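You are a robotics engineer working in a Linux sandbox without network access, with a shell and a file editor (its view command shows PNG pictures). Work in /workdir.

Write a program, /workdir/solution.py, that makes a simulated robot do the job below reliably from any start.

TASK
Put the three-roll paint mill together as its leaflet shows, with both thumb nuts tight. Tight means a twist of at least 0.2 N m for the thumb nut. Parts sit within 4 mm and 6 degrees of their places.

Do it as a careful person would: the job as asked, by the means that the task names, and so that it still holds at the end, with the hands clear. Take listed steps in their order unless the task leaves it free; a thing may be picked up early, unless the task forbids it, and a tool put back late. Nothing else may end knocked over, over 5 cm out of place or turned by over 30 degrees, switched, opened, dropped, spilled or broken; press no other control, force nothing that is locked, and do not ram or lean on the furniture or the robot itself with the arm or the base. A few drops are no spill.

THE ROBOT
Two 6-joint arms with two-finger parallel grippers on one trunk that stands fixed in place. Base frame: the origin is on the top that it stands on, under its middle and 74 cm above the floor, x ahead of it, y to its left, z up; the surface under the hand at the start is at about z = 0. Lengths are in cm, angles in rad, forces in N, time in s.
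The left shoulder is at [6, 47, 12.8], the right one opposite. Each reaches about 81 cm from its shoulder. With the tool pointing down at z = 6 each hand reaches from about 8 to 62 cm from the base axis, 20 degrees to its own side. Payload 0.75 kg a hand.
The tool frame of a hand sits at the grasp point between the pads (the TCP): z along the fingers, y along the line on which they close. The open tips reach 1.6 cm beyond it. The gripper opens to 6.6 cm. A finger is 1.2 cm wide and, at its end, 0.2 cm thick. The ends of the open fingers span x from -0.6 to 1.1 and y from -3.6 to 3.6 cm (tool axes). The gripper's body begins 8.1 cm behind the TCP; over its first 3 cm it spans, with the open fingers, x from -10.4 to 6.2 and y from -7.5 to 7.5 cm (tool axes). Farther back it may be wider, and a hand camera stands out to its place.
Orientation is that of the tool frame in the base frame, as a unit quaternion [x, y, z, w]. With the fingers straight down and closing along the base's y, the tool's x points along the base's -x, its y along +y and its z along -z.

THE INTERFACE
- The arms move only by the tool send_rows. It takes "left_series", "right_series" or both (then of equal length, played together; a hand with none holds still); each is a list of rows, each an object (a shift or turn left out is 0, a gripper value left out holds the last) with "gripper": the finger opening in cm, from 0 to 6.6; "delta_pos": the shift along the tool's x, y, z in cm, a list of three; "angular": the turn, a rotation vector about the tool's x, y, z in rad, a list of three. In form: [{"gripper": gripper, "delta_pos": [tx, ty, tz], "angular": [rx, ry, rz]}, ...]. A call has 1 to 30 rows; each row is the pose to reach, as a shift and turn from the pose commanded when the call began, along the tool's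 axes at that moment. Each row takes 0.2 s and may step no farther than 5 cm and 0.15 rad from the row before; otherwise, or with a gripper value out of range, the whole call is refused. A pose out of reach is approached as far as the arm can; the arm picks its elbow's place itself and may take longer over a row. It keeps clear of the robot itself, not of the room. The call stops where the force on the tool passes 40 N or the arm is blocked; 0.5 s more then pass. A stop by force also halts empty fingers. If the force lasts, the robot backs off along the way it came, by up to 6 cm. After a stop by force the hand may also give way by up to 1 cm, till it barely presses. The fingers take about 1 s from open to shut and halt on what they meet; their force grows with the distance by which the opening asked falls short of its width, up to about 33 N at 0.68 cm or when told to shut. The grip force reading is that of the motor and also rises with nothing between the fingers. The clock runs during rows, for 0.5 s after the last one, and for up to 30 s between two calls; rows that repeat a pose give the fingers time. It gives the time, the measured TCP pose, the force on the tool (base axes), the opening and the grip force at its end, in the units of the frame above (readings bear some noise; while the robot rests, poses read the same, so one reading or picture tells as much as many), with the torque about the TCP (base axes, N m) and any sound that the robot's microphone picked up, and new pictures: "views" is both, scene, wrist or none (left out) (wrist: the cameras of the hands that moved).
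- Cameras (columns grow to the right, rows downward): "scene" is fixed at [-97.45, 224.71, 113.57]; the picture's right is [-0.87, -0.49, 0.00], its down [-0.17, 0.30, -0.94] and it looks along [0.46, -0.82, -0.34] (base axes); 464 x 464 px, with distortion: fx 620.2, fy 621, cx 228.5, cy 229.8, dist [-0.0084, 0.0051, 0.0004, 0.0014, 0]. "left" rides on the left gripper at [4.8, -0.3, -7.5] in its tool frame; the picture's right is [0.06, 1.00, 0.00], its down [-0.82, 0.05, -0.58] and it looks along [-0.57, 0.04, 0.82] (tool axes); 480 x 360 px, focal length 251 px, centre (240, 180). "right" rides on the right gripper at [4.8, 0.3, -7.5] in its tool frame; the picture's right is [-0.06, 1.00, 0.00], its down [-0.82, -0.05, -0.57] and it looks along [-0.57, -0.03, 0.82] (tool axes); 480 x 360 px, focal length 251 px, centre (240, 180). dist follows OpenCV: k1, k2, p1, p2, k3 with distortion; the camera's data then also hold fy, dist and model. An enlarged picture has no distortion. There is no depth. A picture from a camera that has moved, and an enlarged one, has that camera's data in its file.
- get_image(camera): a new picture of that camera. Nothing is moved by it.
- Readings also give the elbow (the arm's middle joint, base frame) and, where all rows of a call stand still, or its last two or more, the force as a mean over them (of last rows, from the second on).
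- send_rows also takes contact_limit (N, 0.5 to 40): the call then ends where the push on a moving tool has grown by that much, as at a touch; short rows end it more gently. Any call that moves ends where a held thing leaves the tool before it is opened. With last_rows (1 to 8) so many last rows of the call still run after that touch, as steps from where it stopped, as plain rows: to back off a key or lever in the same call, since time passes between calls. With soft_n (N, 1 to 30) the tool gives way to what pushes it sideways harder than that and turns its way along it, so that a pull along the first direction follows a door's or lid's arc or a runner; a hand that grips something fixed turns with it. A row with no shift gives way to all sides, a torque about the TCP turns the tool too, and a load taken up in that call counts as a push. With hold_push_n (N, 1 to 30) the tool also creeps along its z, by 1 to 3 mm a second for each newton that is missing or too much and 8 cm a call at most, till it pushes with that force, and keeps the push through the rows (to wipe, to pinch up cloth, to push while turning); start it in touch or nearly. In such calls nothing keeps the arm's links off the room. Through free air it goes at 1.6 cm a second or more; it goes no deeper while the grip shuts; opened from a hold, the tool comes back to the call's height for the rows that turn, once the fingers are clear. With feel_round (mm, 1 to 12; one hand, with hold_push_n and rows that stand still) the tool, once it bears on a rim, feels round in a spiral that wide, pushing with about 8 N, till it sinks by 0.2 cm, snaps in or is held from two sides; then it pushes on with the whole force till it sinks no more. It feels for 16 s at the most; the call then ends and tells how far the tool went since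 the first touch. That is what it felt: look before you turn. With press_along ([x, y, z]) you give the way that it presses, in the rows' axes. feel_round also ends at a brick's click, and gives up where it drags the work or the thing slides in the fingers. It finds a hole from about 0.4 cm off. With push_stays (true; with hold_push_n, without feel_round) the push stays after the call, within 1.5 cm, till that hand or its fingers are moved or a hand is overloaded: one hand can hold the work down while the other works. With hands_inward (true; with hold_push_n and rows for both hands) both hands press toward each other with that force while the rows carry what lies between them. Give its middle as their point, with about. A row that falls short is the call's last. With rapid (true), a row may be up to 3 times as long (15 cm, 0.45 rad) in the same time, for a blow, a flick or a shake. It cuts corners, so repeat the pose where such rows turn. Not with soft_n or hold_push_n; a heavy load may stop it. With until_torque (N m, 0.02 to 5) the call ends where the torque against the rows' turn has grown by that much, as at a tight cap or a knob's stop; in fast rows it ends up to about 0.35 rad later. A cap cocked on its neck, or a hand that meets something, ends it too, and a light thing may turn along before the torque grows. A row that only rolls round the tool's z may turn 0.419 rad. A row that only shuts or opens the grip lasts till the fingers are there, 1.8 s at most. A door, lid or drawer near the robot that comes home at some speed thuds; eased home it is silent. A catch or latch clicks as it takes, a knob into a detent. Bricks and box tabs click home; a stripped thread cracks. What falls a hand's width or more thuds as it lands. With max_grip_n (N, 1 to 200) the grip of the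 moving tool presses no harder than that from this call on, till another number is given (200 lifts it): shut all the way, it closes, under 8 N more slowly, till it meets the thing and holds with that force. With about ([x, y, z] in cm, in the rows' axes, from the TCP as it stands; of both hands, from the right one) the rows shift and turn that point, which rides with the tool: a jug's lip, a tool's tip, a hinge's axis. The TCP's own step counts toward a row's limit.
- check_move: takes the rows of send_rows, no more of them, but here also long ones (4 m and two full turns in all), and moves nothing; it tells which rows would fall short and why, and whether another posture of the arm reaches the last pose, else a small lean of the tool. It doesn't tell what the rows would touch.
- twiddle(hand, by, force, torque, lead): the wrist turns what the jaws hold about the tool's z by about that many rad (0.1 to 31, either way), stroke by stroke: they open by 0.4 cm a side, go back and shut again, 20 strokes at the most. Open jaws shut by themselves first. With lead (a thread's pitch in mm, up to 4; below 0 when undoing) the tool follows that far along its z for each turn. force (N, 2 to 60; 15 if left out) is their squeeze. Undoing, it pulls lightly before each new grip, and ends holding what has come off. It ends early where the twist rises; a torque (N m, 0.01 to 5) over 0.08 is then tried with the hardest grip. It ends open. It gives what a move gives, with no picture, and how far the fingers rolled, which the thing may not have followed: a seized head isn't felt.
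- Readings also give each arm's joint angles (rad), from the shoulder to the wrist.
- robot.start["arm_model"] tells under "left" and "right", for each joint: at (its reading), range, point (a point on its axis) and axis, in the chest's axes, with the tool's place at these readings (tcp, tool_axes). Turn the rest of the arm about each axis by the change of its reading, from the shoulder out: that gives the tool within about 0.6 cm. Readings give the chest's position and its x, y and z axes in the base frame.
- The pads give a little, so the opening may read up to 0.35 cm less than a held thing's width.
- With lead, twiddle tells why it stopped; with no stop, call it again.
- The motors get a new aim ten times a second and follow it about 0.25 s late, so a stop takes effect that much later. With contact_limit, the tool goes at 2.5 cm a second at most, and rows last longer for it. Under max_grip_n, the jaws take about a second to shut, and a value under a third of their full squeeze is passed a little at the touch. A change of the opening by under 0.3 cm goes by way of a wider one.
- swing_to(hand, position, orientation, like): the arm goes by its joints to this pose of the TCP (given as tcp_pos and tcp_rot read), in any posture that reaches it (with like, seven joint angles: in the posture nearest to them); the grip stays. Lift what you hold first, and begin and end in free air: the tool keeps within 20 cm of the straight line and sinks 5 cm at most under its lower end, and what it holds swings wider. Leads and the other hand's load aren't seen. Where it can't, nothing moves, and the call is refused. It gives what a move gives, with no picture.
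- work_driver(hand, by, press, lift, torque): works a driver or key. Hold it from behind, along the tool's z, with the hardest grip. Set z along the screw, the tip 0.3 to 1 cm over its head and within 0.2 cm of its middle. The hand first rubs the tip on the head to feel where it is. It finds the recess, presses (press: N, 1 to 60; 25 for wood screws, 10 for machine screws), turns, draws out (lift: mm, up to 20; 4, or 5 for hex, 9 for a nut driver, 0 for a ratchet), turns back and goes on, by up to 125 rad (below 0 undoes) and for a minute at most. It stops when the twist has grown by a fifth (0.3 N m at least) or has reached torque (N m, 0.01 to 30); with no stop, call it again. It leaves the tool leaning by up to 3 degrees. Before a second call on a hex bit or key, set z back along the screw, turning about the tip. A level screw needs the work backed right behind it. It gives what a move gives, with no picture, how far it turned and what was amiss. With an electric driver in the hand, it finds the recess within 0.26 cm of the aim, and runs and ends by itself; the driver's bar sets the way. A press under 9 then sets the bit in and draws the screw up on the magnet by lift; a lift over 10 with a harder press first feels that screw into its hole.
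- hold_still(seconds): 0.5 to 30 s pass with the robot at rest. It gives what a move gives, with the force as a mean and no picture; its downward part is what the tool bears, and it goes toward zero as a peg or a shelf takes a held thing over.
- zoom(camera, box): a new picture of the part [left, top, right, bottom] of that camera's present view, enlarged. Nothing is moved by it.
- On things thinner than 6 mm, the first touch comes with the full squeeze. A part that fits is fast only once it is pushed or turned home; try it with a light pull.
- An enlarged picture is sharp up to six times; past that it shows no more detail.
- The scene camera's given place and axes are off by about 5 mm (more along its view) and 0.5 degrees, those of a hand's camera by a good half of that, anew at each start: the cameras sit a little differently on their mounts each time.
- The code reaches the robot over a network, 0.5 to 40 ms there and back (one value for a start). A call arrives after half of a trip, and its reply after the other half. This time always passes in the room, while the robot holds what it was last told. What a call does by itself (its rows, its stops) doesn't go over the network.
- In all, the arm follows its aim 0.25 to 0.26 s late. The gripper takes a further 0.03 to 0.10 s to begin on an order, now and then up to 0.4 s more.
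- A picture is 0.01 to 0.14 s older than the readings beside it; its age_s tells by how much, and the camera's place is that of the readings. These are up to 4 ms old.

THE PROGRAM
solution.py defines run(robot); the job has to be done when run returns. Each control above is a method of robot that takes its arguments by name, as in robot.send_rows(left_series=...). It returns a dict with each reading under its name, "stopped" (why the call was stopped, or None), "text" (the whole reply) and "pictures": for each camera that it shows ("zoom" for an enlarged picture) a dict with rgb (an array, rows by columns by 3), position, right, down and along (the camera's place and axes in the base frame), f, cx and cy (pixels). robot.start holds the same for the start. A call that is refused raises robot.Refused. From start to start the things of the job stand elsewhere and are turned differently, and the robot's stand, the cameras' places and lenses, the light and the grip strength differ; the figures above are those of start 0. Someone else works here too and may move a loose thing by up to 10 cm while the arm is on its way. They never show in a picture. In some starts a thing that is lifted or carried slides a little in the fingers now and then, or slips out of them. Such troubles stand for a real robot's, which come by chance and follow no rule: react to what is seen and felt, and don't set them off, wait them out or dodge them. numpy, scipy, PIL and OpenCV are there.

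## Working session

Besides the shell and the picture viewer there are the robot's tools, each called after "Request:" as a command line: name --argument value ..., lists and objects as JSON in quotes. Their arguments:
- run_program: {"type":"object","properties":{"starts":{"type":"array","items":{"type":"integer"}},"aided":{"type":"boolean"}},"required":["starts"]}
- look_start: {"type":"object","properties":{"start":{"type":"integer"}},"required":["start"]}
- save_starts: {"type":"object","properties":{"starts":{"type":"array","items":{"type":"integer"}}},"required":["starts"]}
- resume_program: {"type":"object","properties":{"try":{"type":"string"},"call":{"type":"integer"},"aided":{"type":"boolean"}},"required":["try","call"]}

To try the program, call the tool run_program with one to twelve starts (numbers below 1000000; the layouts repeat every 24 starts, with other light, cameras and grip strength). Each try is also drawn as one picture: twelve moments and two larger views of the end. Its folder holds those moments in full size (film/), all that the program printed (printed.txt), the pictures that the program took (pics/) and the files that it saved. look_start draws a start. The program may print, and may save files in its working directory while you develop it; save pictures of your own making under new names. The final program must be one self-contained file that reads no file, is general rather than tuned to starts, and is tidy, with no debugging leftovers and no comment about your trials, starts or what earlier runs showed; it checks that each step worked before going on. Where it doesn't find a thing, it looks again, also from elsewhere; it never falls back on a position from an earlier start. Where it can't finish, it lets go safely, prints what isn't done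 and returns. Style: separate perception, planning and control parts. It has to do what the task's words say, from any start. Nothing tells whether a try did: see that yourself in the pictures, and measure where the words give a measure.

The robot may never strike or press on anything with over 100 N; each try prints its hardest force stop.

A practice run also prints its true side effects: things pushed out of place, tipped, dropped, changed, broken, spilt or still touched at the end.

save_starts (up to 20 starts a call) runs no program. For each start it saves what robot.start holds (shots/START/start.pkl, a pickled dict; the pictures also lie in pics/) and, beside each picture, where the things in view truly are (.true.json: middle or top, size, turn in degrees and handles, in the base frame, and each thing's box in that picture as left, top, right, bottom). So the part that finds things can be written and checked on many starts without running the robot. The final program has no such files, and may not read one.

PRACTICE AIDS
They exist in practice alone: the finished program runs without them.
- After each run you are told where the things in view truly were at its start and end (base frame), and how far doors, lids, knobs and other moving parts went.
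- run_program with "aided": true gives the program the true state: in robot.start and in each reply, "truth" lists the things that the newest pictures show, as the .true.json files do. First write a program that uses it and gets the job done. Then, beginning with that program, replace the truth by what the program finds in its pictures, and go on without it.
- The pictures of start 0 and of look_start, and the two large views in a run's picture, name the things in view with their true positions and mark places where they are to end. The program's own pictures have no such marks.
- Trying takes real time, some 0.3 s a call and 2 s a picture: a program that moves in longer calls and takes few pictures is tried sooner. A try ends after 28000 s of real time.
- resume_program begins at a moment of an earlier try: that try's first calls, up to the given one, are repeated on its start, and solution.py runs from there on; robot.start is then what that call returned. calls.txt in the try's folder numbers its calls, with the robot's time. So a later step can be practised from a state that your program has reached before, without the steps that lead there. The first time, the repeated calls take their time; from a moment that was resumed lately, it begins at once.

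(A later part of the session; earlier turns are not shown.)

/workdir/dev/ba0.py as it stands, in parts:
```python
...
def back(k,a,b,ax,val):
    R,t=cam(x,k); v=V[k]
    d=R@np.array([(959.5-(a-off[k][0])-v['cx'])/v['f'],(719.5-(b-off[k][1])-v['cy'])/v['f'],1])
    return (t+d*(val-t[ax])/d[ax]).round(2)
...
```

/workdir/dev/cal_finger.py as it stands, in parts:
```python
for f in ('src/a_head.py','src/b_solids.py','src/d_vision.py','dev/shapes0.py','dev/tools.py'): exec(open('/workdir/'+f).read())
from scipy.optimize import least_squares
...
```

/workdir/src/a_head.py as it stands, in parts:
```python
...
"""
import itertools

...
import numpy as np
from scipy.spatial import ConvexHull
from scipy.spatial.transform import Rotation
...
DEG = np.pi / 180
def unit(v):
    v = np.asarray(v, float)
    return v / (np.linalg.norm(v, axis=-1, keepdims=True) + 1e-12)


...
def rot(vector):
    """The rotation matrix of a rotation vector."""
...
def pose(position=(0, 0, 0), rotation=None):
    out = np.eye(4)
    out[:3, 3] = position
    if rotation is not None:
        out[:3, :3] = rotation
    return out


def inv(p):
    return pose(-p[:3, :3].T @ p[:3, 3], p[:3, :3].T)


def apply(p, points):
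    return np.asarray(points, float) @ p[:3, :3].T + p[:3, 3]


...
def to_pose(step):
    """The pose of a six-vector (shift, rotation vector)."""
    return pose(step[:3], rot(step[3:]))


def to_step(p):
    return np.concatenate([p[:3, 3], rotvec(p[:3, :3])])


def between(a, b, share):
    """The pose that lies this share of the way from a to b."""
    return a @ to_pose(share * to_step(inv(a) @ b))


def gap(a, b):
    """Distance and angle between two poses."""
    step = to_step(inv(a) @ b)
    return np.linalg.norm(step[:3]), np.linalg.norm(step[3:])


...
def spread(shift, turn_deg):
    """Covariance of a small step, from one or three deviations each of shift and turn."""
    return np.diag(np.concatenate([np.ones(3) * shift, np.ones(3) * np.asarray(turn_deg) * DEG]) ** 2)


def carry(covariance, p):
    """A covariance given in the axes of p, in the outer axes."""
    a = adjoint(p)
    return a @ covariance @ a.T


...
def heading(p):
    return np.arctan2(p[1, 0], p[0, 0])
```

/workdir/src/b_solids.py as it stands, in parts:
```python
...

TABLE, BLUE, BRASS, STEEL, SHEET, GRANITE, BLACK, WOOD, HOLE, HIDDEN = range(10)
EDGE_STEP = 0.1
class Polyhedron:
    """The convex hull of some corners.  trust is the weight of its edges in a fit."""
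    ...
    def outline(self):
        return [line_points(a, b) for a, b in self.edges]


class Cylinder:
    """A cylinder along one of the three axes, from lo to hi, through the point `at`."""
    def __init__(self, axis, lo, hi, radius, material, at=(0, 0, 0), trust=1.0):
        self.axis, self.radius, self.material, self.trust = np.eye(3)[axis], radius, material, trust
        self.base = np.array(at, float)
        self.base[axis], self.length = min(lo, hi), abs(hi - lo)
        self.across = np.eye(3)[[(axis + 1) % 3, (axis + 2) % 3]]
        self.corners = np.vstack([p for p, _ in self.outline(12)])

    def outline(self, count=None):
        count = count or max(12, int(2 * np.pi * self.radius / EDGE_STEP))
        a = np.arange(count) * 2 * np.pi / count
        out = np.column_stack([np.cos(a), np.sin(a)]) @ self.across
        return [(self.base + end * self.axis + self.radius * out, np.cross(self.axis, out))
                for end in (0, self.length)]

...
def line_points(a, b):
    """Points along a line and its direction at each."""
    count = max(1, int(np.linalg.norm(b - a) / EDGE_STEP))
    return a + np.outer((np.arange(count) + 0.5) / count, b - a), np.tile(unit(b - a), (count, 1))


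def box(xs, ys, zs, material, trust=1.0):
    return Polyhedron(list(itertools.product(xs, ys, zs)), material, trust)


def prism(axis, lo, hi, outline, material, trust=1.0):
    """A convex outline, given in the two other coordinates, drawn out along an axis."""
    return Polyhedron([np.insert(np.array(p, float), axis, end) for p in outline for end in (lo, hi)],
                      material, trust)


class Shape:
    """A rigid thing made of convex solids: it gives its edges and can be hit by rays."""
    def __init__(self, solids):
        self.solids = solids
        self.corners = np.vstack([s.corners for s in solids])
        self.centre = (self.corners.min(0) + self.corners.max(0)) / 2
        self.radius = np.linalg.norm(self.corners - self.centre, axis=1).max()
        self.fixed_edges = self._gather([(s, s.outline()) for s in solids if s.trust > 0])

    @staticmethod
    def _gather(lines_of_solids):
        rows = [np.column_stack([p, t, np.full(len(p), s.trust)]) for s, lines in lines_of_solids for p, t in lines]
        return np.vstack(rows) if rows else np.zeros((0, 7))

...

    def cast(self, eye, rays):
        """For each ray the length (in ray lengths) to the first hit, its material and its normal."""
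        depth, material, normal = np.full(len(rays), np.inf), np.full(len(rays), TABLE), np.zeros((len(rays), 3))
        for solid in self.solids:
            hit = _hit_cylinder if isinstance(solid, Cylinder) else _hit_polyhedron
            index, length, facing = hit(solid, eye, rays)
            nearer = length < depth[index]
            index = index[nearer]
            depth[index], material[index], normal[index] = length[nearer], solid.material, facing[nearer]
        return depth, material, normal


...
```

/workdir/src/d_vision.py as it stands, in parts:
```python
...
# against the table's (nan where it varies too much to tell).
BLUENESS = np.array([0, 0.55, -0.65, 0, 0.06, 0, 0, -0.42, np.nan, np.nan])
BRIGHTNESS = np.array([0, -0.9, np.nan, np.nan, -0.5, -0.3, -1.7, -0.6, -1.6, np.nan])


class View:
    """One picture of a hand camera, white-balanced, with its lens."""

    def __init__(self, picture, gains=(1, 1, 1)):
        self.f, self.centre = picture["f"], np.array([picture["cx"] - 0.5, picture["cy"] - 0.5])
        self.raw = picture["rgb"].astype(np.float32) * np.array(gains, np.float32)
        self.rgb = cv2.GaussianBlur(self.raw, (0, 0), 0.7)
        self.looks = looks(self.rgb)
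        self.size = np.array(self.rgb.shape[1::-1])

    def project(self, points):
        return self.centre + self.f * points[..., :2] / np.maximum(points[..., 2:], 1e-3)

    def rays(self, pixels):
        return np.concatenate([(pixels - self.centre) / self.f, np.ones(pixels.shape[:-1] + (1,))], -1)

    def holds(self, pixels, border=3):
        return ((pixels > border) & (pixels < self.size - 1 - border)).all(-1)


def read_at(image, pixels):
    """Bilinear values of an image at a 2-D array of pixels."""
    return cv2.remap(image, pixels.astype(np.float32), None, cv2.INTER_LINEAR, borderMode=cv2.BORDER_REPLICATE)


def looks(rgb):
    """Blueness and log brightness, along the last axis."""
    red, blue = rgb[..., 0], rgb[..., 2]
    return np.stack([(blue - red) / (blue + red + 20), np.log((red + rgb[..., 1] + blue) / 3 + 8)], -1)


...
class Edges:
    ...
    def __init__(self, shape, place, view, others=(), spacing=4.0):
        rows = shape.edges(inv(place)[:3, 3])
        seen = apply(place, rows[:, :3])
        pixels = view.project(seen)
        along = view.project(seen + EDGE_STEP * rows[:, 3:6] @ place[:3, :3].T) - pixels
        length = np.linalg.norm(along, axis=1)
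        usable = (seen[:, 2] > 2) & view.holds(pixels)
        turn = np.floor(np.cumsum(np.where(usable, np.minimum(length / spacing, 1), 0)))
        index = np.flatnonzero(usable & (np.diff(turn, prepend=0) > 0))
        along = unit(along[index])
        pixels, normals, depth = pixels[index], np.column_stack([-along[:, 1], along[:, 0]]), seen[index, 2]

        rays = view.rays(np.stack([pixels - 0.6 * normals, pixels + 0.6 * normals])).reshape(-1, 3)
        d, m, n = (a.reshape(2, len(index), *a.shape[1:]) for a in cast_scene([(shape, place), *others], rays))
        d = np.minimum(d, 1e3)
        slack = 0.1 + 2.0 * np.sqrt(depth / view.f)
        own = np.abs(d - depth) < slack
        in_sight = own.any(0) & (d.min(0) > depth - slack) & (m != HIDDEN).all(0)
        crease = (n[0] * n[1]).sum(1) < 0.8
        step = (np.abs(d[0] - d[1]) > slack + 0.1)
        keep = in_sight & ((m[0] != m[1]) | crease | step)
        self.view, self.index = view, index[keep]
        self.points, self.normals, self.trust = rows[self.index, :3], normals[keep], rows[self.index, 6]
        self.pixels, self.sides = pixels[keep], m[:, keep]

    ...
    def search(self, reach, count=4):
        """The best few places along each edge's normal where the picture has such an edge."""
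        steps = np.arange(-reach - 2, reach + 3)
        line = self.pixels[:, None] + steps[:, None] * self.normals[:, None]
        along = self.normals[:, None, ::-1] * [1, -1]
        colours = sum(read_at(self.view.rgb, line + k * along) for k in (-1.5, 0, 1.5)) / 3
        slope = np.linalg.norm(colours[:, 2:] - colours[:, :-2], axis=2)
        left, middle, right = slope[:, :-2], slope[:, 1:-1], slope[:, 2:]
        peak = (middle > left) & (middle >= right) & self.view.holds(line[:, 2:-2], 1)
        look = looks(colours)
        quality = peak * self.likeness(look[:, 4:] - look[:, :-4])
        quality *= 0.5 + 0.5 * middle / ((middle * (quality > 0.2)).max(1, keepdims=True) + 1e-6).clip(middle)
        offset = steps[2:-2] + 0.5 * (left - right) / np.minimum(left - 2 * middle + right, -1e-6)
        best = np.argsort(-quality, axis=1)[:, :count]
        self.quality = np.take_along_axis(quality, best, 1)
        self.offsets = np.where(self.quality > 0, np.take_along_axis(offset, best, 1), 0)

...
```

View /tmp/m0.png

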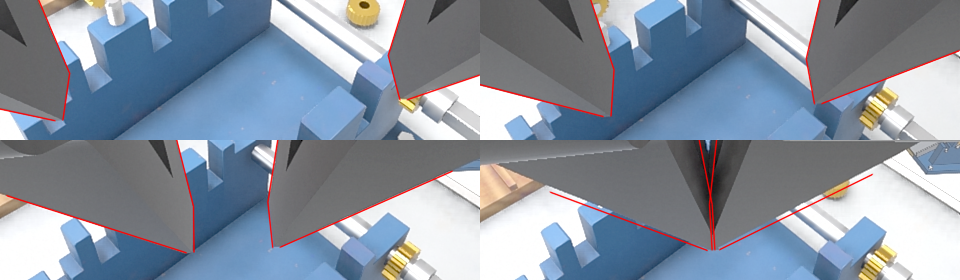

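```bash
cd /workdir && df -h . | tail -1; du -sh runs; ls runs/010_start0/pics | head -8; cat runs/010_start0/calls.txt | head -12 | cut -c1-200; python3 - <<'E'
import pickle,numpy as np
print({k:round(v,3) for k,v in pickle.load(open('dev/frameP.pkl','rb')).items()})
s=pickle.load(open('shots/3/start.pkl','rb'))
print(list(s.keys())); print(s['arm_model']['right']); print(s['chest position'],s['chest axes'])
for k in range(0,20,2):
    s=pickle.load(open(f'shots/{k}/start.pkl','rb')); print(k,s['left_tcp_pos'],s['right_tcp_pos'],s['chest position'],s['arm_model']['right']['point'][1],s['arm_model']['left']['point'][1])
log=pickle.load(open('runs/010_start0/log.pkl','rb'))
from PIL import Image
import glob
a=log[1][1]['pictures']['left']['rgb']; f=sorted(glob.glob('runs/010_start0/pics/*left.png')); print(f,[np.array_equal(np.array(Image.open(x)),a) for x in f], log[1][1]['taken'])
E
```

```text
/dev/vda        252G  1.7G   80G   3% /
251M	runs
000_left.json
000_left.png
000_right.json
000_right.png
000_scene.json
000_scene.png
006_left.json
006_left.png
1 2.1 s send_rows
2 5.2 s send_rows
3 6.4 s send_rows
4 7.9 s hold_still
5 7.9 s get_image
6 7.9 s zoom
7 7.9 s zoom
8 7.9 s zoom
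9 7.9 s zoom
10 10.8 s send_rows
11 12.3 s hold_still
12 12.3 s get_image
{'bx0': np.float64(-11.555), 'bx1': np.float64(9.858), 'by': np.float64(8.494), 'bz': 1.001, 'pitch': 4.102, 'sw': np.float64(0.645), 'yi': np.float64(4.847), 'yo': np.float64(6.414), 'xf': np.float64(-8.514), 'n0': np.float64(-7.476), 'n1': np.float64(-6.593), 'zf': np.float64(7.077), 'zn': np.float64(5.467), 'x0': np.float64(-5.808), 'zt': np.float64(9.624), 'zs': np.float64(6.557), 'x1': np.float64(5.774), 'xr': np.float64(9.417), 'zr': np.float64(8.525), 'zstud': np.float64(11.173), 'rstud': np.float64(0.4), 'xstud': np.float64(-2.036), 'ystud': np.float64(5.632), 'xb0': np.float64(-10.084), 'xb1': np.float64(8.798), 'yb': np.float64(7.548), 'zb': np.float64(1.447), 'rb': np.float64(0.485), 'xd': np.float64(8.007), 'zd': np.float64(7.193), 'rd': np.float64(0.693), 'yp0': np.float64(6.756), 'yp1': np.float64(7.659), 'rp': np.float64(1.267), 'yc': np.float64(8.869), 'rc': np.float64(0.894), 'sq': np.float64(0.477), 'ysq': np.float64(11.028), 'xg': np.float64(-10.456), 'wg': np.float64(0.216), 'yg': np.float64(3.108), 'zg0': np.float64(3.261), 'zg': np.float64(3.355), 'rg': np.float64(0.216)}
['stopped', 'text', 'time', 'left_tcp_pos', 'left_tcp_rot', 'left_wrist_force', 'left_wrist_torque', 'left_grip_width', 'left_gripper_force', 'left_joint angles', 'left_elbow', 'right_tcp_pos', 'right_tcp_rot', 'right_wrist_force', 'right_wrist_torque', 'right_grip_width', 'right_gripper_force', 'right_joint angles', 'right_elbow', 'chest position', 'chest axes', 'pictures', 'arm_model']
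{'at': [0.26546, 0.00524, 0.0, 1.45718, -0.00087, 1.69995, 0.26267], 'range': [[-3.05433, 3.05433], [-1.81514, 1.22173], [0.0, 0.0], [0.03491, 3.10669], [-3.05433, 3.05433], [-1.8326, 2.19911], [-3.05433, 3.05433]], 'point': [[6.0, -47.0, -4.8], [6.0, -47.0, 0.0], [6.0, -47.0, 0.0], [11.9, -45.4, 29.97], [31.09, -40.18, 32.14], [40.68, -37.57, 33.22], [40.47, -37.64, 22.74]], 'axis': [[0.0, 0.0, 1.0], [-0.2624, 0.965, 0.0], [0.0, 0.0, 0.0], [-0.2624, 0.965, 0.0], [0.9593, 0.2608, 0.1082], [-0.2623, 0.965, -0.0008], [-0.0198, -0.0062, -0.9998]], 'slides': [False, False, False, False, False, False, False], 'tcp': [40.29, -37.7, 13.25], 'tool_axes': [[-0.9998, -0.0019, 0.0191], [-0.002, 1.0, -0.0062], [-0.019, -0.0062, -0.9998]]}
[0.0, 0.0, 12.8] [[1.0, 0.0, 0.0], [0.0, 1.0, 0.0], [0.0, 0.0, 1.0]]
0 [33.97, 9.56, 25.81] [29.34, -19.73, 26.06] [-0.0, -0.02, 12.81] [6.0, -47.0, 0.0] [6.0, 47.0, 0.0]
2 [39.56, 47.17, 25.6] [32.17, -42.28, 26.18] [0.02, 0.01, 12.79] [6.0, -47.0, 0.0] [6.0, 47.0, 0.0]
4 [39.56, 46.87, 25.49] [35.54, -30.28, 26.04] [-0.0, -0.0, 12.79] [6.0, -47.0, 0.0] [6.0, 47.0, 0.0]
6 [28.79, 2.38, 26.13] [36.61, -40.53, 26.12] [0.0, -0.01, 12.8] [6.0, -47.0, 0.0] [6.0, 47.0, 0.0]
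8 [39.57, 46.83, 25.35] [39.06, -36.97, 26.03] [-0.01, -0.0, 12.8] [6.0, -47.0, 0.0] [6.0, 47.0, 0.0]
10 [30.02, 46.9, 32.42] [30.98, -28.12, 32.99] [0.01, 0.01, 12.8] [6.0, -47.0, 0.0] [6.0, 47.0, 0.0]
12 [28.69, 2.64, 25.79] [29.56, -19.47, 26.09] [-0.01, -0.01, 12.79] [6.0, -47.0, 0.0] [6.0, 47.0, 0.0]
14 [34.71, 6.27, 25.79] [33.63, -24.76, 26.05] [-0.01, 0.02, 12.8] [6.0, -47.0, 0.0] [6.0, 47.0, 0.0]
16 [34.04, 9.32, 25.87] [31.16, -16.59, 28.15] [-0.01, -0.01, 12.81] [6.0, -47.0, 0.0] [6.0, 47.0, 0.0]
18 [39.57, 46.82, 25.51] [34.43, -40.71, 26.17] [-0.0, -0.01, 12.8] [6.0, -47.0, 0.0] [6.0, 47.0, 0.0]
['runs/010_start0/pics/000_left.png', 'runs/010_start0/pics/006_left.png', 'runs/010_start0/pics/014_left.png', 'runs/010_start0/pics/021_left.png'] [False, True, False, False] 
```

```bash
cd /workdir && python3 - <<'E'
import re
p='src/b_solids.py'; s=open(p).read()
s=s.replace("TABLE, BLUE, BRASS, STEEL, SHEET, GRANITE, BLACK, WOOD, HOLE, HIDDEN = range(10)","TABLE, BLUE, BRASS, STEEL, SHEET, GRANITE, BLACK, WOOD, HOLE = range(9)")
s=s.replace("""        self.corners = np.vstack([p for p, _ in self.outline(12)])
""","""        self.corners = np.vstack([p for p, _ in self.outline(16)])
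        outward = unit(self.corners[:16] - self.base)
        normals = np.vstack([outward, -self.axis, self.axis])
        self.planes = np.column_stack([normals, -(normals @ self.base) - np.r_[[radius] * 16, 0, self.length]])
""")
s=s.replace("""        self.centre = (self.corners.min(0) + self.corners.max(0)) / 2
        self.radius = np.linalg.norm(self.corners - self.centre, axis=1).max()
        self.fixed_edges = self._gather([(s, s.outline()) for s in solids if s.trust > 0])
""","""        self.centre, self.half = (self.corners.max(0) + self.corners.min(0)) / 2, np.ptp(self.corners, axis=0) / 2
        self.radius = np.linalg.norm(self.corners - self.centre, axis=1).max()
        self.fixed_edges = self._gather([(s, s.outline()) for s in solids if s.trust > 0])
        self.planes = np.vstack([s.planes for s in solids])
        self.first_planes = np.cumsum([0] + [len(s.planes) for s in solids[:-1]])
""")
s=s.replace("""    def cast(self, eye, rays):
        \"\"\"For each""","""    def wire(self, spacing):
        \"\"\"Points along all edges, and along the sides of cylinders, about so far apart.\"\"\"
        lines = [p for s in self.solids for p, _ in s.outline()]
        lines += [line_points(s.corners[k], s.corners[k + 16])[0]
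                  for s in self.solids if isinstance(s, Cylinder) for k in range(0, 16, 2)]
        points = np.vstack([self.corners] + lines)
        return points[np.unique(np.round(points / spacing), axis=0, return_index=True)[1]]

    def distance(self, points, far):
        \"\"\"How far each point is from the shape at least (below 0 inside); exact only under `far`.\"\"\"
        distance = (np.abs(points - self.centre) - self.half).max(1)
        near = np.flatnonzero(distance < far)
        if len(near):
            beyond = self.planes[:, :3] @ points[near].T + self.planes[:, 3:]
            distance[near] = np.maximum(distance[near], np.maximum.reduceat(beyond, self.first_planes).min(0))
        return distance

    def cast(self, eye, rays):
        \"\"\"For each""")
open(p,'w').write(s)
E
cat > src/c_models.py <<'E'
# The mill's own axes: the origin is on the bench under the middle slot, x runs from the front
# (chute) to the rear (drive shaft), y to the side away from the crank, z up.
PITCH, SLOT, CHEEK_IN, CHEEK_OUT, CHEEK_TOP, ROLL_HEIGHT = 4.1, 0.645, 4.85, 6.41, 9.62, 7.16
STUD_X, PIN_X, COMB_Y, COMB_TOP = -2.05, 2.265, 5.63, 10.38
DRIVE = np.array([8.0, -8.87, 7.19])
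CHUTE_PIN, CHUTE_SLOPE = np.array([-7.035, 0, 5.87]), 29 * DEG


def frame_shape():
    solids = [box((-11.55, 9.86), (-8.49, 8.49), (0, 1), BLUE),
              box((-10.67, -10.24), (-3.1, 3.1), (1, 3.3), BLUE, 0.5),
              Cylinder(1, -3.1, 3.1, 0.22, BLUE, (-10.455, 0, 3.35), 0.5),
              Cylinder(1, -CHEEK_IN, CHEEK_IN, 0.69, STEEL, DRIVE),
              Cylinder(1, -CHEEK_OUT, -6.76, 0.69, STEEL, DRIVE, 0),
              Cylinder(1, -6.76, -7.66, 1.27, BRASS, DRIVE, 0.2),
              Cylinder(1, -7.66, DRIVE[1], 0.89, STEEL, DRIVE),
              box(DRIVE[0] + np.array([-0.48, 0.48]), (DRIVE[1], -11.03), DRIVE[2] + np.array([-0.48, 0.48]), STEEL)]
    stations = [-8.51, -7.48, -6.59, -5.81] + [x + side for x in (-PITCH, 0, PITCH) for side in (-SLOT, SLOT)]
    stations += [5.77, 9.42]
    heights = [7.08, 5.47, 7.08] + [CHEEK_TOP, 6.56] * 3 + [CHEEK_TOP, 8.52]
    for side in (-1, 1):
        solids += [box(xs, (side * CHEEK_IN, side * CHEEK_OUT), (1, top), BLUE)
                   for xs, top in zip(itertools.pairwise(stations), heights)]
        solids += [Cylinder(2, CHEEK_TOP, 11.17, 0.4, STEEL, (STUD_X, side * COMB_Y, 0))]
        solids += [Cylinder(2, 1, 1.45, 0.485, STEEL, (x, side * 7.55, 0), 0.3) for x in (-10.08, 8.8)]
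    return Shape(solids)


def roll_shape(left_gear, right_gear):
    """A roll along y.  A gear is (radius, material) or None."""
    solids = [Cylinder(1, -4.5, 4.5, 2.0, GRANITE)]
    for side, gear in ((1, left_gear), (-1, right_gear)):
        solids.append(Cylinder(1, side * 4.5, side * (7.7 if gear else 6.55), 0.6, STEEL))
        if gear:
            solids.append(Cylinder(1, side * 6.7, side * 7.5, *gear, trust=0.4))
    return Shape(solids)


def comb_shape():
    return Shape([box((-5.6, 5.6), (-0.8, 0.8), (1.84, 2.6), BLUE),
                  Cylinder(2, 2.6, 3.7, 0.3, STEEL, (PIN_X, 0, 0)),
                  Cylinder(2, 2.6, 2.61, 0.48, HOLE, (STUD_X, 0, 0))]
                 + [box((x - 0.57, x + 0.57), (-0.79, 0.79), (0, 1.84), BRASS) for x in (-PITCH, 0, PITCH)])


def nut_shape():
    return Shape([Cylinder(2, 0.4, 1.5, 1.28, BRASS), Cylinder(2, 0, 0.4, 0.8, BRASS, trust=0.3),
                  Cylinder(2, 1.5, 1.51, 0.42, HOLE)])


def hopper_shape():
    wall, length, low, high, top = 0.2, 4.38, 1.46, 2.3, 4.0
    solids = []
    for s in (-1, 1):
        solids += [prism(1, wall - length, length - wall,
                         [(s * low, 0), (s * (low - wall), 0), (s * high, top), (s * (high - wall), top)], SHEET),
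                   prism(1, s * (length - wall), s * length, [(-low, 0), (low, 0), (-high, top), (high, top)], SHEET),
                   box((-0.89, 0.89), (s * length, s * 6.5), (1.14, 1.41), SHEET),
                   Cylinder(2, 1.41, 1.42, 0.4, HOLE, (0, s * COMB_Y, 0))]
    return Shape(solids)


def chute_shape():
    """The origin is on the axis of the pins."""
    solids = [box((-7.0, 0.8), (-4.4, 4.4), (-0.4, -0.17), SHEET)]
    for s in (-1, 1):
        solids += [box((-7.0, 0.42), (s * 4.15, s * 4.4), (-0.17, 1.4), SHEET), Cylinder(1, s * 4.4, s * 6.6, 0.4, STEEL)]
    return Shape(solids)


def crank_shape():
    """The origin is in the hub's inner face; y points toward the mill and the arm hangs down."""
    return Shape([Cylinder(1, -2.0, 0, 1.1, BLUE), box((-0.6, 0.6), (-0.88, -0.21), (-4.97, -0.9), BLUE),
                  Cylinder(1, -4.7, -0.88, 0.77, WOOD, (0, 0, -4.43), 0.4),
                  box((-0.56, 0.56), (-2.01, 0.01), (-0.56, 0.56), HOLE, 0.5)])


def post_shape():
    """The wooden post on which the crank waits, in the crank's axes."""
    return Shape([box((-0.89, 0.89), (0.02, 1.38), (-6.48, 1.5), WOOD), box((-2, 2), (-1.2, 2), (-7.25, -6.48), WOOD)])


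FRAME, POST = frame_shape(), post_shape()

# The hand, in the tool's axes.  A finger is given by its sections: z, x from and to, and y from
# and to, measured outward from the pad.
FULL_OPENING, FINGERTIP = 6.6, 1.6
FINGER_SECTIONS = [(FINGERTIP, 0.0, 0.98, -0.03, 0.12), (-2.0, -1.6, 1.58, 0.46, 2.07), (-3.3, -2.2, 2.3, 0.6, 2.8),
                   (-4.7, -2.8, 2.8, 0.75, 3.0), (-7.3, -2.4, 2.2, 0.9, 3.0)]
HAND_BODY = Shape([box((-2.4, 3.3), (-7.6, 7.6), (-10, -7.2), BLACK), box((3.3, 6.2), (-1.3, 1.3), (-9.6, -7.3), BLACK),
                   box((-10.5, -3), (-2.8, 2.8), (-14.2, -9.2), BLACK), box((-3.2, 3), (-3, 3), (-20, -10), BLACK)])


@functools.lru_cache(None)
def finger_shape(opening):
    solids = []
    for side in (-1, 1):
        rings = [[(x, side * (opening / 2 + y), z) for x in (x0, x1) for y in (y0, y1)]
                 for z, x0, x1, y0, y1 in FINGER_SECTIONS]
        solids += [Polyhedron(a + b, BLACK, trust=float(a is rings[0])) for a, b in itertools.pairwise(rings)]
    return Shape(solids)


@functools.lru_cache(None)
def hand_points(opening):
    """Points on the fingers, their pads and the gripper's body, for collision checks."""
    fingers = finger_shape(opening)
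    pads = [(x, side * (opening / 2 + 0.2), z) for x in (-0.6, 0) for side in (-1, 1) for z in (1.0, FINGERTIP)]
    fine, coarse = fingers.wire(0.45), fingers.wire(1.2)
    return np.vstack([pads, fine[fine[:, 2] > -2], coarse[coarse[:, 2] <= -2], HAND_BODY.wire(2.0)])
E
cat > src/e_kinematics.py <<'E'
# ======================================================================================
# Planning: the arm's kinematics and their calibration
# ======================================================================================

UPPER_ARM, FOREARM, HAND_LENGTH = np.array([5.955, 0, 30.0]), 30.0, 19.97


class Linkage:
    """One arm's six joints.  The angles are the robot's, with the left arm's signs turned round."""

    def __init__(self, start, hand):
        model = start["arm_model"][hand]
        self.shoulder = np.array(start["chest position"]) + np.array(model["point"][1]) @ start["chest axes"]
        side = 1 if hand == "right" else -1
        self.signs = np.array([side, 1, 1, side, 1, side])
        self.low, self.high = np.delete(np.array(model["range"]), 2, 0).T

    def chain(self, joints):
        """The corner of the upper arm, the elbow, the wrist and the tool's pose."""
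        upper = rot(Z * joints[0]) @ rot(Y * joints[1])
        fore = upper @ rot(Y * joints[2])
        hand = fore @ rot(Z * joints[3]) @ rot(Y * joints[4]) @ rot(Z * joints[5])
        elbow = self.shoulder + upper @ UPPER_ARM
        wrist = elbow + FOREARM * fore[:, 2]
        return elbow - UPPER_ARM[0] * upper[:, 0], elbow, wrist, pose(wrist + HAND_LENGTH * hand[:, 2], hand)

    def tool(self, joints):
        return self.chain(joints)[3]

    def solve(self, tool, margin=0.0):
        """The joints for a pose, with the elbow up and the wrist bent down, or None."""
        wrist = tool[:3, 3] - HAND_LENGTH * tool[:3, 2] - self.shoulder
        upper, crook = np.linalg.norm(UPPER_ARM), np.arctan2(UPPER_ARM[0], UPPER_ARM[2])
        cosine = (wrist @ wrist - upper ** 2 - FOREARM ** 2) / (2 * upper * FOREARM)
        if abs(cosine) >= 1:
            return None
        bend, turn = np.arccos(cosine), np.arctan2(wrist[1], wrist[0])
        lift = (np.arctan2(np.hypot(wrist[0], wrist[1]), wrist[2]) - crook
                - np.arctan2(FOREARM * np.sin(bend), upper + FOREARM * cosine))
        rest = (rot(Z * turn) @ rot(Y * (lift + bend + crook))).T @ tool[:3, :3]
        joints = np.array([turn, lift, bend + crook, np.arctan2(rest[1, 2], rest[0, 2]),
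                           np.arccos(np.clip(rest[2, 2], -1, 1)), np.arctan2(rest[2, 1], -rest[2, 0])])
        in_range = (joints > self.low + margin).all() and (joints < self.high - margin).all()
        well_posed = bend > 0.15 + 2 * margin and joints[4] > 0.2 + margin and abs(joints[3]) < 1.8 - margin
        return joints if in_range and well_posed else None


class Calibration:
    """A Kalman filter for what the readings miss: each arm's joint offsets and camera mount, and
    the place of the bolted frame, which is the landmark that they are learnt from."""

    OFFSET_SPREAD = np.array([1, 1, 1, 2.5, 2.5, 2.5]) * DEG
    DRIFT = 0.03 * DEG
    LOOK_NOISE = spread(0.03, 0.1)

    def __init__(self, start, hands):
        self.linkages = {hand: Linkage(start, hand) for hand in hands}
        self.first = {hand: 3 + 12 * k for k, hand in enumerate(hands)}
        self.mounts = {hand: inv(reading_pose(start, hand)) @ camera_pose(start["pictures"][hand]) for hand in hands}
        arm_spread = np.r_[self.OFFSET_SPREAD, [0.3] * 3, [0.3 * DEG] * 3]
        self.state = np.zeros(3 + 12 * len(hands))
        self.covariance = np.diag(np.r_[3, 3, 0.3, np.tile(arm_spread, len(hands))] ** 2)

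    def offsets(self, hand):
        return self.state[self.first[hand]:][:6]

    def mount(self, hand, state=None):
        state = self.state if state is None else state
        return self.mounts[hand] @ to_pose(state[self.first[hand] + 6:][:6])

    def camera(self, hand, reading, state=None):
        state = self.state if state is None else state
        return self.linkages[hand].tool(reading + state[self.first[hand]:][:6]) @ self.mount(hand, state)

    def frame(self, state=None):
        x, y, yaw = (self.state if state is None else state)[:3]
        return pose((x, y, 0), rot(Z * yaw))

    def place_frame(self, frame):
        self.state[:3] = frame[0, 3], frame[1, 3], heading(frame)

    def loosen(self, hand, amount):
        """Allow for a change of the offsets, as a new load or posture brings it."""
        index = self.first[hand] + np.arange(6)
        self.covariance[index, index] += np.square(amount)

    def expect(self, sighting):
        """A pose that depends on the state, its derivative and its covariance."""
        middle = sighting(self.state)
        slope = np.column_stack([to_step(inv(middle) @ sighting(self.state + 1e-5 * unit_step)) / 1e-5
                                 for unit_step in np.eye(len(self.state))])
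        return middle, slope, slope @ self.covariance @ slope.T

    def learn(self, sighting, seen, noise):
        """Take in a measurement of such a pose."""
        prior, covariance = self.state.copy(), self.covariance
        for _ in range(3):
            middle, slope, doubt = self.expect(sighting)
            gain = covariance @ slope.T @ np.linalg.inv(doubt + noise)
            self.state = prior + gain @ (to_step(inv(middle) @ seen) + slope @ (self.state - prior))
        covariance = covariance - gain @ slope @ covariance
        self.covariance = (covariance + covariance.T) / 2


def reading_pose(reply, hand):
    return pose(reply[hand + "_tcp_pos"], Rotation.from_quat(reply[hand + "_tcp_rot"]).as_matrix())


def camera_pose(picture):
    u, _, vt = np.linalg.svd(np.column_stack([picture["right"], picture["down"], picture["along"]]))
    return pose(picture["position"], u @ vt)
E
sed -i 's/^import itertools/import functools\nimport itertools/' src/a_head.py
cat > /tmp/t1.py <<'E'
import time
t=time.time()
for f in ('a_head','b_solids','c_models','e_kinematics'): exec(open(f'/workdir/src/{f}.py').read())
print(time.time()-t)
import pickle
s=pickle.load(open('shots/0/start.pkl','rb'))
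for h in ('left','right'):
    L=Linkage(s,h); q=L.signs*np.delete(s[h+'_joint angles'],2); print(q,gap(L.tool(q),reading_pose(s,h)),L.solve(L.tool(q)))
t=time.time(); P=hand_points(6.6); print(len(P),time.time()-t)
t=time.time()
for i in range(100): d=FRAME.distance(P*[1,1,-1]+[0,0,8],3)
print(d.min(),(time.time()-t)*10,'ms')
t=time.time()
for i in range(1000): L.solve(L.tool(q))
print((time.time()-t),'ms')
E
python3 /tmp/t1.py
```

```text
0.6421360969543457
[-0.929  0.452  0.829 -0.     1.885 -0.923] (np.float64(0.007157411553171985), np.float64(0.0016500580800437419)) [-9.29000000e-01  4.52000000e-01  8.29000000e-01  4.64663222e-17
  1.88500000e+00 -9.23000000e-01]
[0.862 0.016 1.443 0.002 1.7   0.857] (np.float64(0.03298495345682215), np.float64(0.0011587219890397836)) [0.862 0.016 1.443 0.002 1.7   0.857]
326 0.016833066940307617
-0.1562500000006095 0.5790996551513672 ms
0.13611698150634766 ms
```

```bash
cd /workdir && python3 - <<'E'
p='src/e_kinematics.py'; s=open(p).read()
a=s.index('    def expect(self, sighting):'); b=s.index('def reading_pose')
s=s[:a]+'''    def expect(self, sighting):
        """A pose that depends on the state, its derivative and its covariance."""
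        middle = sighting(self.state)
        slope = np.column_stack([to_step(inv(middle) @ sighting(self.state + 1e-5 * unit_step)) / 1e-5
                                 for unit_step in np.eye(len(self.state))])
        return middle, slope, slope @ self.covariance @ slope.T + carry(self.LOOK_NOISE, inv(middle))

    def learn(self, sighting, fit):
        """Take in a fit of such a pose that had the expected one as its prior."""
        prior = self.state.copy()
        for _ in range(3):
            middle, slope, doubt = self.expect(sighting)
            gain = self.covariance @ slope.T @ np.linalg.inv(doubt)
            self.state = prior + gain @ (to_step(inv(middle) @ fit.place) + slope @ (self.state - prior))
        kept = np.eye(len(prior)) - gain @ slope
        noise = fit.covariance + carry(self.LOOK_NOISE, inv(middle))
        values, vectors = np.linalg.eigh(self.covariance - gain @ (doubt - fit.covariance) @ gain.T)
        self.covariance = vectors * np.maximum(values, 1e-10) @ vectors.T


'''.replace('''        kept = np.eye(len(prior)) - gain @ slope
        noise = fit.covariance + carry(self.LOOK_NOISE, inv(middle))
''','')+s[b:]
open(p,'w').write(s)

p='src/d_vision.py'; s=open(p).read()
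a=s.index('class View:'); b=s.index('def read_at')
s=s[:a]+'''class View:
    """One picture of a hand camera, white-balanced, with its lens.  `fingers` is their shape and
    pose in the camera: what they cover is left out."""

    def __init__(self, picture, gains=(1, 1, 1), fingers=None):
        self.f, self.centre = picture["f"], np.array([picture["cx"] - 0.5, picture["cy"] - 0.5])
        self.raw = picture["rgb"].astype(np.float32) * np.array(gains, np.float32)
        self.rgb = cv2.GaussianBlur(self.raw, (0, 0), 0.7)
        self.looks = looks(self.rgb)
        self.clear = np.ones(self.rgb.shape[:2], np.uint8)
        for solid in fingers[0].solids if fingers else ():
            outline = cv2.convexHull(self.project(apply(fingers[1], solid.corners)).round().astype(np.int32))
            cv2.fillConvexPoly(self.clear, outline, 0)
        self.clear = cv2.erode(self.clear, np.ones((3, 3)), iterations=2 + int(self.f / 250), borderValue=0)

    def project(self, points):
        return self.centre + self.f * points[..., :2] / np.maximum(points[..., 2:], 1e-3)

    def rays(self, pixels):
        return np.concatenate([(pixels - self.centre) / self.f, np.ones(pixels.shape[:-1] + (1,))], -1)

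    def holds(self, pixels):
        index = np.clip(pixels + 0.5, 0, np.array(self.clear.shape[::-1]) - 1).astype(int)
        return self.clear[index[..., 1], index[..., 0]] > 0


'''+s[b:]
s=s.replace(" & (m != HIDDEN).all(0)","").replace("self.view.holds(line[:, 2:-2], 1)","self.view.holds(line[:, 2:-2])")
s=s.replace("0, 0, -0.42, np.nan, np.nan])","0, 0, -0.42, np.nan])").replace("-0.6, -1.6, np.nan])","-0.6, np.nan])")
open(p,'w').write(s)
E
cat > src/c_parts.py <<'E'
DOWN = np.diag([-1.0, 1.0, -1.0])


class Grip:
    """A way to hold a part: the tool's pose in the part's axes, the width held, and a cost."""

    def __init__(self, point, closing, approach, depth, width, lean=0.0, cost=0.0):
        """The fingertips reach `depth` past the point, and lean about the line on which they close."""
        axes = np.column_stack([np.cross(closing, approach), closing, approach]) @ rot(Y * lean)
        self.tool = pose(point, axes) @ pose(Z * (depth - FINGERTIP))
        self.width, self.cost = width, cost + abs(lean)


class Kind:
    """A kind of part.

    seats     its places in the mill, in the order of the leaflet
    turns     the turns that leave it as it is
    grips     the ways to hold it
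    way_in    from where it is pushed to its seat, in the mill's axes
    """

    def __init__(self, name, shape, seats, turns, grips, way_in):
        self.name, self.shape, self.seats, self.turns, self.grips = name, shape, seats, turns, grips
        self.way_in, self.points = np.array(way_in, float), shape.wire(0.8)


def turns_about(axis, degrees):
    return [pose(rotation=rot(axis * angle * DEG)) for angle in degrees]


def roll_kind(name, left_gear, right_gear, slot, balance):
    grips = [Grip(Y * balance, turn[:3, 0] * side, -turn[:3, 2], 0.7, 4.0, lean * DEG, 1.5 * abs(turn[0, 2]))
             for turn in turns_about(Y, (0, -15, 15, -30, 30)) for side in (-1, 1)
             for lean in (0, -15, 15, -28, 28, -38, 38)]
    return Kind(name, roll_shape(left_gear, right_gear), [pose((slot * PITCH, 0, ROLL_HEIGHT))],
                turns_about(Y, (0, -15, 15, -30, 30)), grips, (0, 0, 7.0))


TWO_GEAR_ROLL = roll_kind("two-gear roll", (2.65, BLACK), (1.42, BRASS), 0, 0.4)
BRASS_GEAR_ROLL = roll_kind("brass-gear roll", None, (2.65, BRASS), 1, -0.7)
BLACK_GEAR_ROLL = roll_kind("black-gear roll", (1.42, BLACK), None, -1, 0.3)
COMB = Kind("bearing comb", comb_shape(), [pose((0, y, COMB_TOP - 2.6)) for y in (COMB_Y, -COMB_Y)], [pose()],
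            [Grip((1.6, 0, 2.25), Y * side, -Z, 0.5, 1.6, lean * DEG, 0.5 * (side < 0))
             for side in (-1, 1) for lean in (0, -15, 15, -30, 30)], (0, 0, 3.0))
NUT = Kind("thumb nut", nut_shape(), [pose((STUD_X, y, COMB_TOP)) for y in (COMB_Y, -COMB_Y)],
           turns_about(Z, range(0, 360, 30)),
           [Grip((0, 0, 1.0), turn[:3, 1], -Z, 0.5, 2.56) for turn in turns_about(Z, range(0, 360, 30))], (0, 0, 2.0))
HOPPER = Kind("hopper", hopper_shape(), [pose((PIN_X, 0, COMB_TOP - 1.14))], turns_about(Z, (0, 180)),
              [Grip((0, side * 1.5, 3.9), X * side, -Z, 0.8, 4.6, lean * DEG)
               for side in (-1, 1) for lean in (0, -15, 15, -30, 30)], (0, 0, 3.6))
CHUTE = Kind("apron chute", chute_shape(), [pose(CHUTE_PIN, rot(-Y * CHUTE_SLOPE))], [pose()],
             [Grip((-3.8, wall * 4.275, 0.7), Y * side, -Z, 0.5, 0.25, lean * DEG)
              for wall in (-1, 1) for side in (-1, 1) for lean in (0, -15, 15, -30, 30)], (0, 0, 5.5))
CRANK = Kind("crank", crank_shape(), [pose(DRIVE)], [pose()],
             [Grip((0, -1.0, 0), X * side, -Z, 0.6, 2.2, lean * DEG, 0.5 * (side < 0))
              for side in (-1, 1) for lean in (0, -15, 15)], (0, -3.0, 0))
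LEAFLET_ORDER = [TWO_GEAR_ROLL, BRASS_GEAR_ROLL, BLACK_GEAR_ROLL, COMB, NUT, HOPPER, CHUTE, CRANK]

# What else the arms must keep off: the robot's own mast and arm bases, and the walls of the room's
# corner, which are given in the mill's axes.
TRUNK = Shape([Cylinder(2, 0, 8.5, 4.7, BLACK),
               Polyhedron([(x + dx, y, z) for x, z in ((0, 8), (-16, 60)) for dx in (-2.5, 2.5) for y in (-2.5, 2.5)],
                          BLACK)])
ARM_BASE = Shape([Cylinder(2, -12.8, -4.5, 10.5, BLACK), Cylinder(2, -4.5, 4, 7.0, BLACK)])
WALLS = Shape([box((-200, 200), (-100, -60.5), (0, 200), TABLE), box((43, 100), (-200, 200), (0, 200), TABLE)])
LEAFLET_SLOPE, LEAFLET_HEIGHT = 0.5, 27.0


def leaflet_shape(foot, ys):
    """A board that leans back from its foot at x = foot, with its prop."""
    top = foot + LEAFLET_SLOPE * LEAFLET_HEIGHT
    return Shape([prism(1, *ys, [(foot, 0), (top, LEAFLET_HEIGHT), (foot + 20, 0)], TABLE, 0)])
E
cat > src/f_planning.py <<'E'
# ======================================================================================
# Planning: what stands where, and ways round it
# ======================================================================================


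class Thing:
    """A part: loose at `place`, in the mill at `seat` (in the mill's axes), or in a hand."""

    def __init__(self, kind, place):
        self.kind, self.place, self.seat, self.held = kind, place, None, False


class World:
    def __init__(self, calibration):
        self.calibration, self.things, self.post = calibration, [], None
        self.leaflet = leaflet_shape(46, (-40, 40))
        self.frame_found = False

    def place_of(self, thing):
        return thing.place if thing.seat is None else self.calibration.frame() @ thing.seat

    def scene(self, without=()):
        """The shapes and poses of all known things that are not in a hand."""
        scene = [(t.kind.shape, self.place_of(t)) for t in self.things if not t.held and t not in without]
        if self.frame_found and FRAME not in without:
            scene.append((FRAME, self.calibration.frame()))
        if self.post is not None and POST not in without:
            scene.append((POST, self.post))
        return scene

    def obstacles(self, without=()):
        fixed = [(TRUNK, pose()), (self.leaflet, pose())]
        fixed += [(ARM_BASE, pose(linkage.shoulder)) for linkage in self.calibration.linkages.values()]
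        return self.scene(without) + fixed + [(WALLS, self.calibration.frame())] * self.frame_found


class Room:
    """Tells how much room one arm has, with the other arm standing still."""

    LINK_RADIUS, FAR = 4.0, 4.0

    def __init__(self, world, arm, opening=None, load=None, without=()):
        """load is the points of a held part, in the tool's axes."""
        self.linkage = arm.linkage
        self.obstacles = [(shape, inv(place), apply(place, shape.centre)) for shape, place in world.obstacles(without)]
        self.points = hand_points(round(arm.opening if opening is None else opening, 1))
        if load is not None:
            self.points = np.vstack([self.points, load])
        _, _, wrist, tool = chain = arm.other.linkage.chain(arm.other.joints)
        self.other = np.vstack([self.link_points(arm.other.linkage, *chain[:3]),
                                apply(tool, HAND_BODY.corners), np.linspace(wrist, tool[:3, 3], 5)])

    @staticmethod
    def link_points(linkage, corner, elbow, wrist):
        return np.vstack([np.linspace(linkage.shoulder, corner, 7)[3:], np.linspace(elbow, wrist, 8)])

    def __call__(self, joints):
        corner, elbow, wrist, tool = self.linkage.chain(joints)
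        links = self.link_points(self.linkage, corner, elbow, wrist)
        points = np.vstack([apply(tool, self.points), links])
        radius = np.r_[np.zeros(len(self.points)), np.full(len(links), self.LINK_RADIUS)]
        room = min(self.FAR, points[:, 2].min(), (cdist(points, self.other).min(1) - radius).min() - self.LINK_RADIUS,
                   cdist(points[:len(self.points)], links[:4]).min() - self.LINK_RADIUS)
        for shape, inward, centre in self.obstacles:
            near = np.flatnonzero(((points - centre) ** 2).sum(1) < (shape.radius + radius + room) ** 2)
            if len(near):
                distance = shape.distance(apply(inward, points[near]), radius[near] + room)
                room = min(room, (distance - radius[near]).min())
        return room


JOINT_REACH = np.array([55, 55, 45, 20, 20, 12])


def joint_line(a, b, stride):
    """Joint vectors from a (left out) to b, between which no point of the arm moves much over stride."""
    return np.linspace(a, b, 1 + max(1, int(np.ceil(np.linalg.norm((b - a) * JOINT_REACH) / stride))))[1:]


def plan_route(room, start, goal, margin=2.0):
    """Waypoints from start to goal in joint space: straight if there is room, else round by a third point."""
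    ends = [(q, room(q) - 0.2) for q in (start, goal)]

    def free(a, b):
        return all(room(q) > min([margin] + [r + 0.25 * np.linalg.norm((q - e) * JOINT_REACH) for e, r in ends])
                   for q in joint_line(a, b, 1.5))

    if free(start, goal):
        return [goal]
    random, linkage = np.random.default_rng(0), room.linkage
    for scatter in np.linspace(0.1, 0.8, 400):
        via = start + random.uniform() * (goal - start) + scatter * random.normal(size=6) * [0.5, 0.5, 0.7, 0.3, 0.7, 0.5]
        if linkage.solve(linkage.tool(via), 0.05) is not None and via[4] > 0 and room(via) > margin \
                and free(start, via) and free(via, goal):
            return [via, goal]
    return None


SIGHT_LINE = unit([-0.3, 0, 1])


def plan_viewpoint(room, mount, point, distance, spin=0.0, lean=0.0):
    """Joints from which the hand's camera has a point above the fingertips in its picture.

    The tool is to lean outward from the shoulder and spin about its own axis about as much as asked."""
    away = point - room.linkage.shoulder
    outward, choices = np.arctan2(away[1], away[0]), []
    for tilt, toward, turn, scale in itertools.product((0, -0.3, 0.3, 0.55, 0.8), (0, -0.9, 0.9),
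                                                       np.arange(-2.4, 2.5, 0.4), (1, 1.25)):
        axes = rot(Z * (outward + toward)) @ rot(-Y * tilt) @ rot(Z * (turn - toward)) @ DOWN
        cost = abs(turn - spin) + 3 * abs(tilt - lean) + abs(toward) + 5 * (scale - 1)
        choices.append((cost, pose(point - axes @ (mount[:3, 3] + scale * distance * SIGHT_LINE), axes)))
    for _, tool in sorted(choices, key=lambda choice: choice[0]):
        joints = room.linkage.solve(tool, 0.1)
        if joints is not None and room(joints) > 3.0:
            return joints
    return None
E
cat > src/g_arm.py <<'E'
# ======================================================================================
# Control: one arm
# ======================================================================================


class Trouble(Exception):
    """A step did not work; the message says what was seen or felt."""


class Sight:
    """The views of a hand's camera from one posture."""

    def __init__(self, arm):
        self.hand, self.reading, self.calibration = arm.hand, arm.reading, arm.calibration
        self.views = []

    def camera(self, state=None):
        return self.calibration.camera(self.hand, self.reading, state)


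class Arm:
    """Moves one arm along paths of true joint angles.

    Friction makes each joint trail its command by up to PLAY, on the side it last moved to; that
    slack is tracked and added to the commands."""

    PLAY = np.array([6, 11, 5, 2, 2, 4]) * 1e-3
    ROW_SHIFT, ROW_TURN = 4.5, 0.14

    def __init__(self, robot, hand, calibration):
        self.robot, self.hand, self.calibration, self.linkage = robot, hand, calibration, calibration.linkages[hand]
        self.other, self.slack, self.gains = None, np.zeros(6), white_balance(robot.start["pictures"][hand]["rgb"])
        self.read(robot.start)

    def read(self, reply):
        self.reading = self.linkage.signs * np.delete(reply[self.hand + "_joint angles"], 2)
        self.opening, self.reply = reply[self.hand + "_grip_width"], reply

    @property
    def joints(self):
        return self.reading + self.calibration.offsets(self.hand)

    @property
    def tool(self):
        return self.linkage.tool(self.joints)

    def send(self, rows, **options):
        self.read(self.robot.send_rows(**{self.hand + "_series": rows}, **options))
        return self.reply["stopped"]

    def follow(self, path, opening=None, pressing=False, **options):
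        """Play a path of joint vectors.  Where the tool may press on something, the lag that it
        leaves is kept in mind, so that the next move takes it back.  Returns why it stopped."""
        slack, last, aims = self.slack.clip(-self.PLAY, self.PLAY), self.joints, []
        for joints in path:
            moving = np.abs(joints - last) > 8e-4
            slack, last = np.where(moving, np.sign(joints - last) * self.PLAY, slack), np.where(moving, joints, last)
            aims.append(joints - self.calibration.offsets(self.hand) + slack)
        command, steps = self.reading + self.slack, []
        for a, b in itertools.pairwise([command] + aims):
            shift, turn = gap(self.linkage.tool(a), self.linkage.tool(b))
            steps += list(np.linspace(a, b, 2 + int(max(shift / self.ROW_SHIFT, turn / self.ROW_TURN) * 1.05))[1:])
        steps, stopped = steps + steps[-1:], None
        while steps and not stopped:
            origin = inv(self.linkage.tool(command))
            rows = [to_step(origin @ self.linkage.tool(joints)) for joints in steps[:20]]
            stopped = self.send([{"delta_pos": row[:3].tolist(), "angular": row[3:].tolist(),
                                  **({} if opening is None else {"gripper": opening})} for row in rows], **options)
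            command, steps = steps[:20][-1], steps[20:]
        self.slack = np.zeros(6) if stopped else command - self.reading
        if not pressing:
            self.slack = self.slack.clip(-self.PLAY, self.PLAY)
        return stopped

    def line(self, target, stride=1.5, **options):
        """Go straight to a pose."""
        start = self.tool
        shift, turn = gap(start, target)
        shares = np.linspace(0, 1, 2 + int(max(shift, 20 * turn) / stride))[1:]
        path = [self.linkage.solve(between(start, target, share)) for share in shares]
        if any(joints is None for joints in path):
            raise Trouble("a straight move leads out of the arm's reach")
        return self.follow(path, **options)

    def settle(self, target, tolerance=0.1, tries=4, **options):
        """Go straight to a pose in free air, and correct what is left."""
        for _ in range(tries):
            stopped = self.line(target, **options)
            shift, turn = gap(self.tool, target)
            if stopped or (shift < tolerance and turn < 0.1 * tolerance):
                break
        return stopped

    def travel(self, waypoints, stride=4.0, **options):
        path = np.vstack([joint_line(a, b, stride) for a, b in itertools.pairwise([self.joints] + waypoints)])
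        eased = [(2 * self.joints + path[0]) / 3] + list(path[:-1])
        return self.follow(eased + [(eased[-1] + 2 * path[-1]) / 3, path[-1]], **options)

    def grip(self, opening, **options):
        return self.send([{"gripper": opening}] * 3, **options)

    def look(self, points=None, sight=None, masked=True):
        """A picture, and an enlarged one of the part of it where some points should be."""
        fingers = (finger_shape(round(self.opening, 1)), inv(self.calibration.mount(self.hand))) if masked else None
        if sight is None:
            sight = Sight(self)
            sight.views.append(View(self.robot.get_image(camera=self.hand)["pictures"][self.hand], self.gains, fingers))
        if points is not None:
            whole = sight.views[0]
            size = np.array(whole.clear.shape[::-1])
            pixels = whole.project(apply(inv(sight.camera()), points)).clip(0, size)
            extent = size * np.clip((np.ptp(pixels, axis=0) + 16) / size, 0.2, 0.6).max()
            corner = ((pixels.min(0) + pixels.max(0) - extent) / 2).clip(0, size - extent).astype(int)
            steps = int(extent[0] / 4) * np.array([4, 3])
            picture = self.robot.zoom(camera=self.hand, box=[*corner.tolist(), *(corner + steps).tolist()])
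            sight.views.append(View(picture["pictures"]["zoom"], self.gains, fingers))
        return sight
E
cat >> src/d_vision.py <<'E'
def white_balance(rgb):
    """Gains that make the bench, which fills most of a picture's bright parts, grey."""
    pixels = cv2.blur(rgb, (5, 5))[::3, ::3].reshape(-1, 3).astype(float)
    pale = pixels[(pixels.min(1) > 90) & (pixels.max(1) < 245) & (pixels.min(1) > 0.7 * pixels.max(1))]
    return np.median(pale.mean(1, keepdims=True) / pale, axis=0) if len(pale) > 100 else np.ones(3)


E
sed -i 's/^from scipy.spatial import ConvexHull/from scipy.spatial import ConvexHull\nfrom scipy.spatial.distance import cdist/' src/a_head.py; ls src
```

```text
a_head.py
b_solids.py
c_models.py
c_parts.py
d_vision.py
e_kinematics.py
f_planning.py
g_arm.py
```

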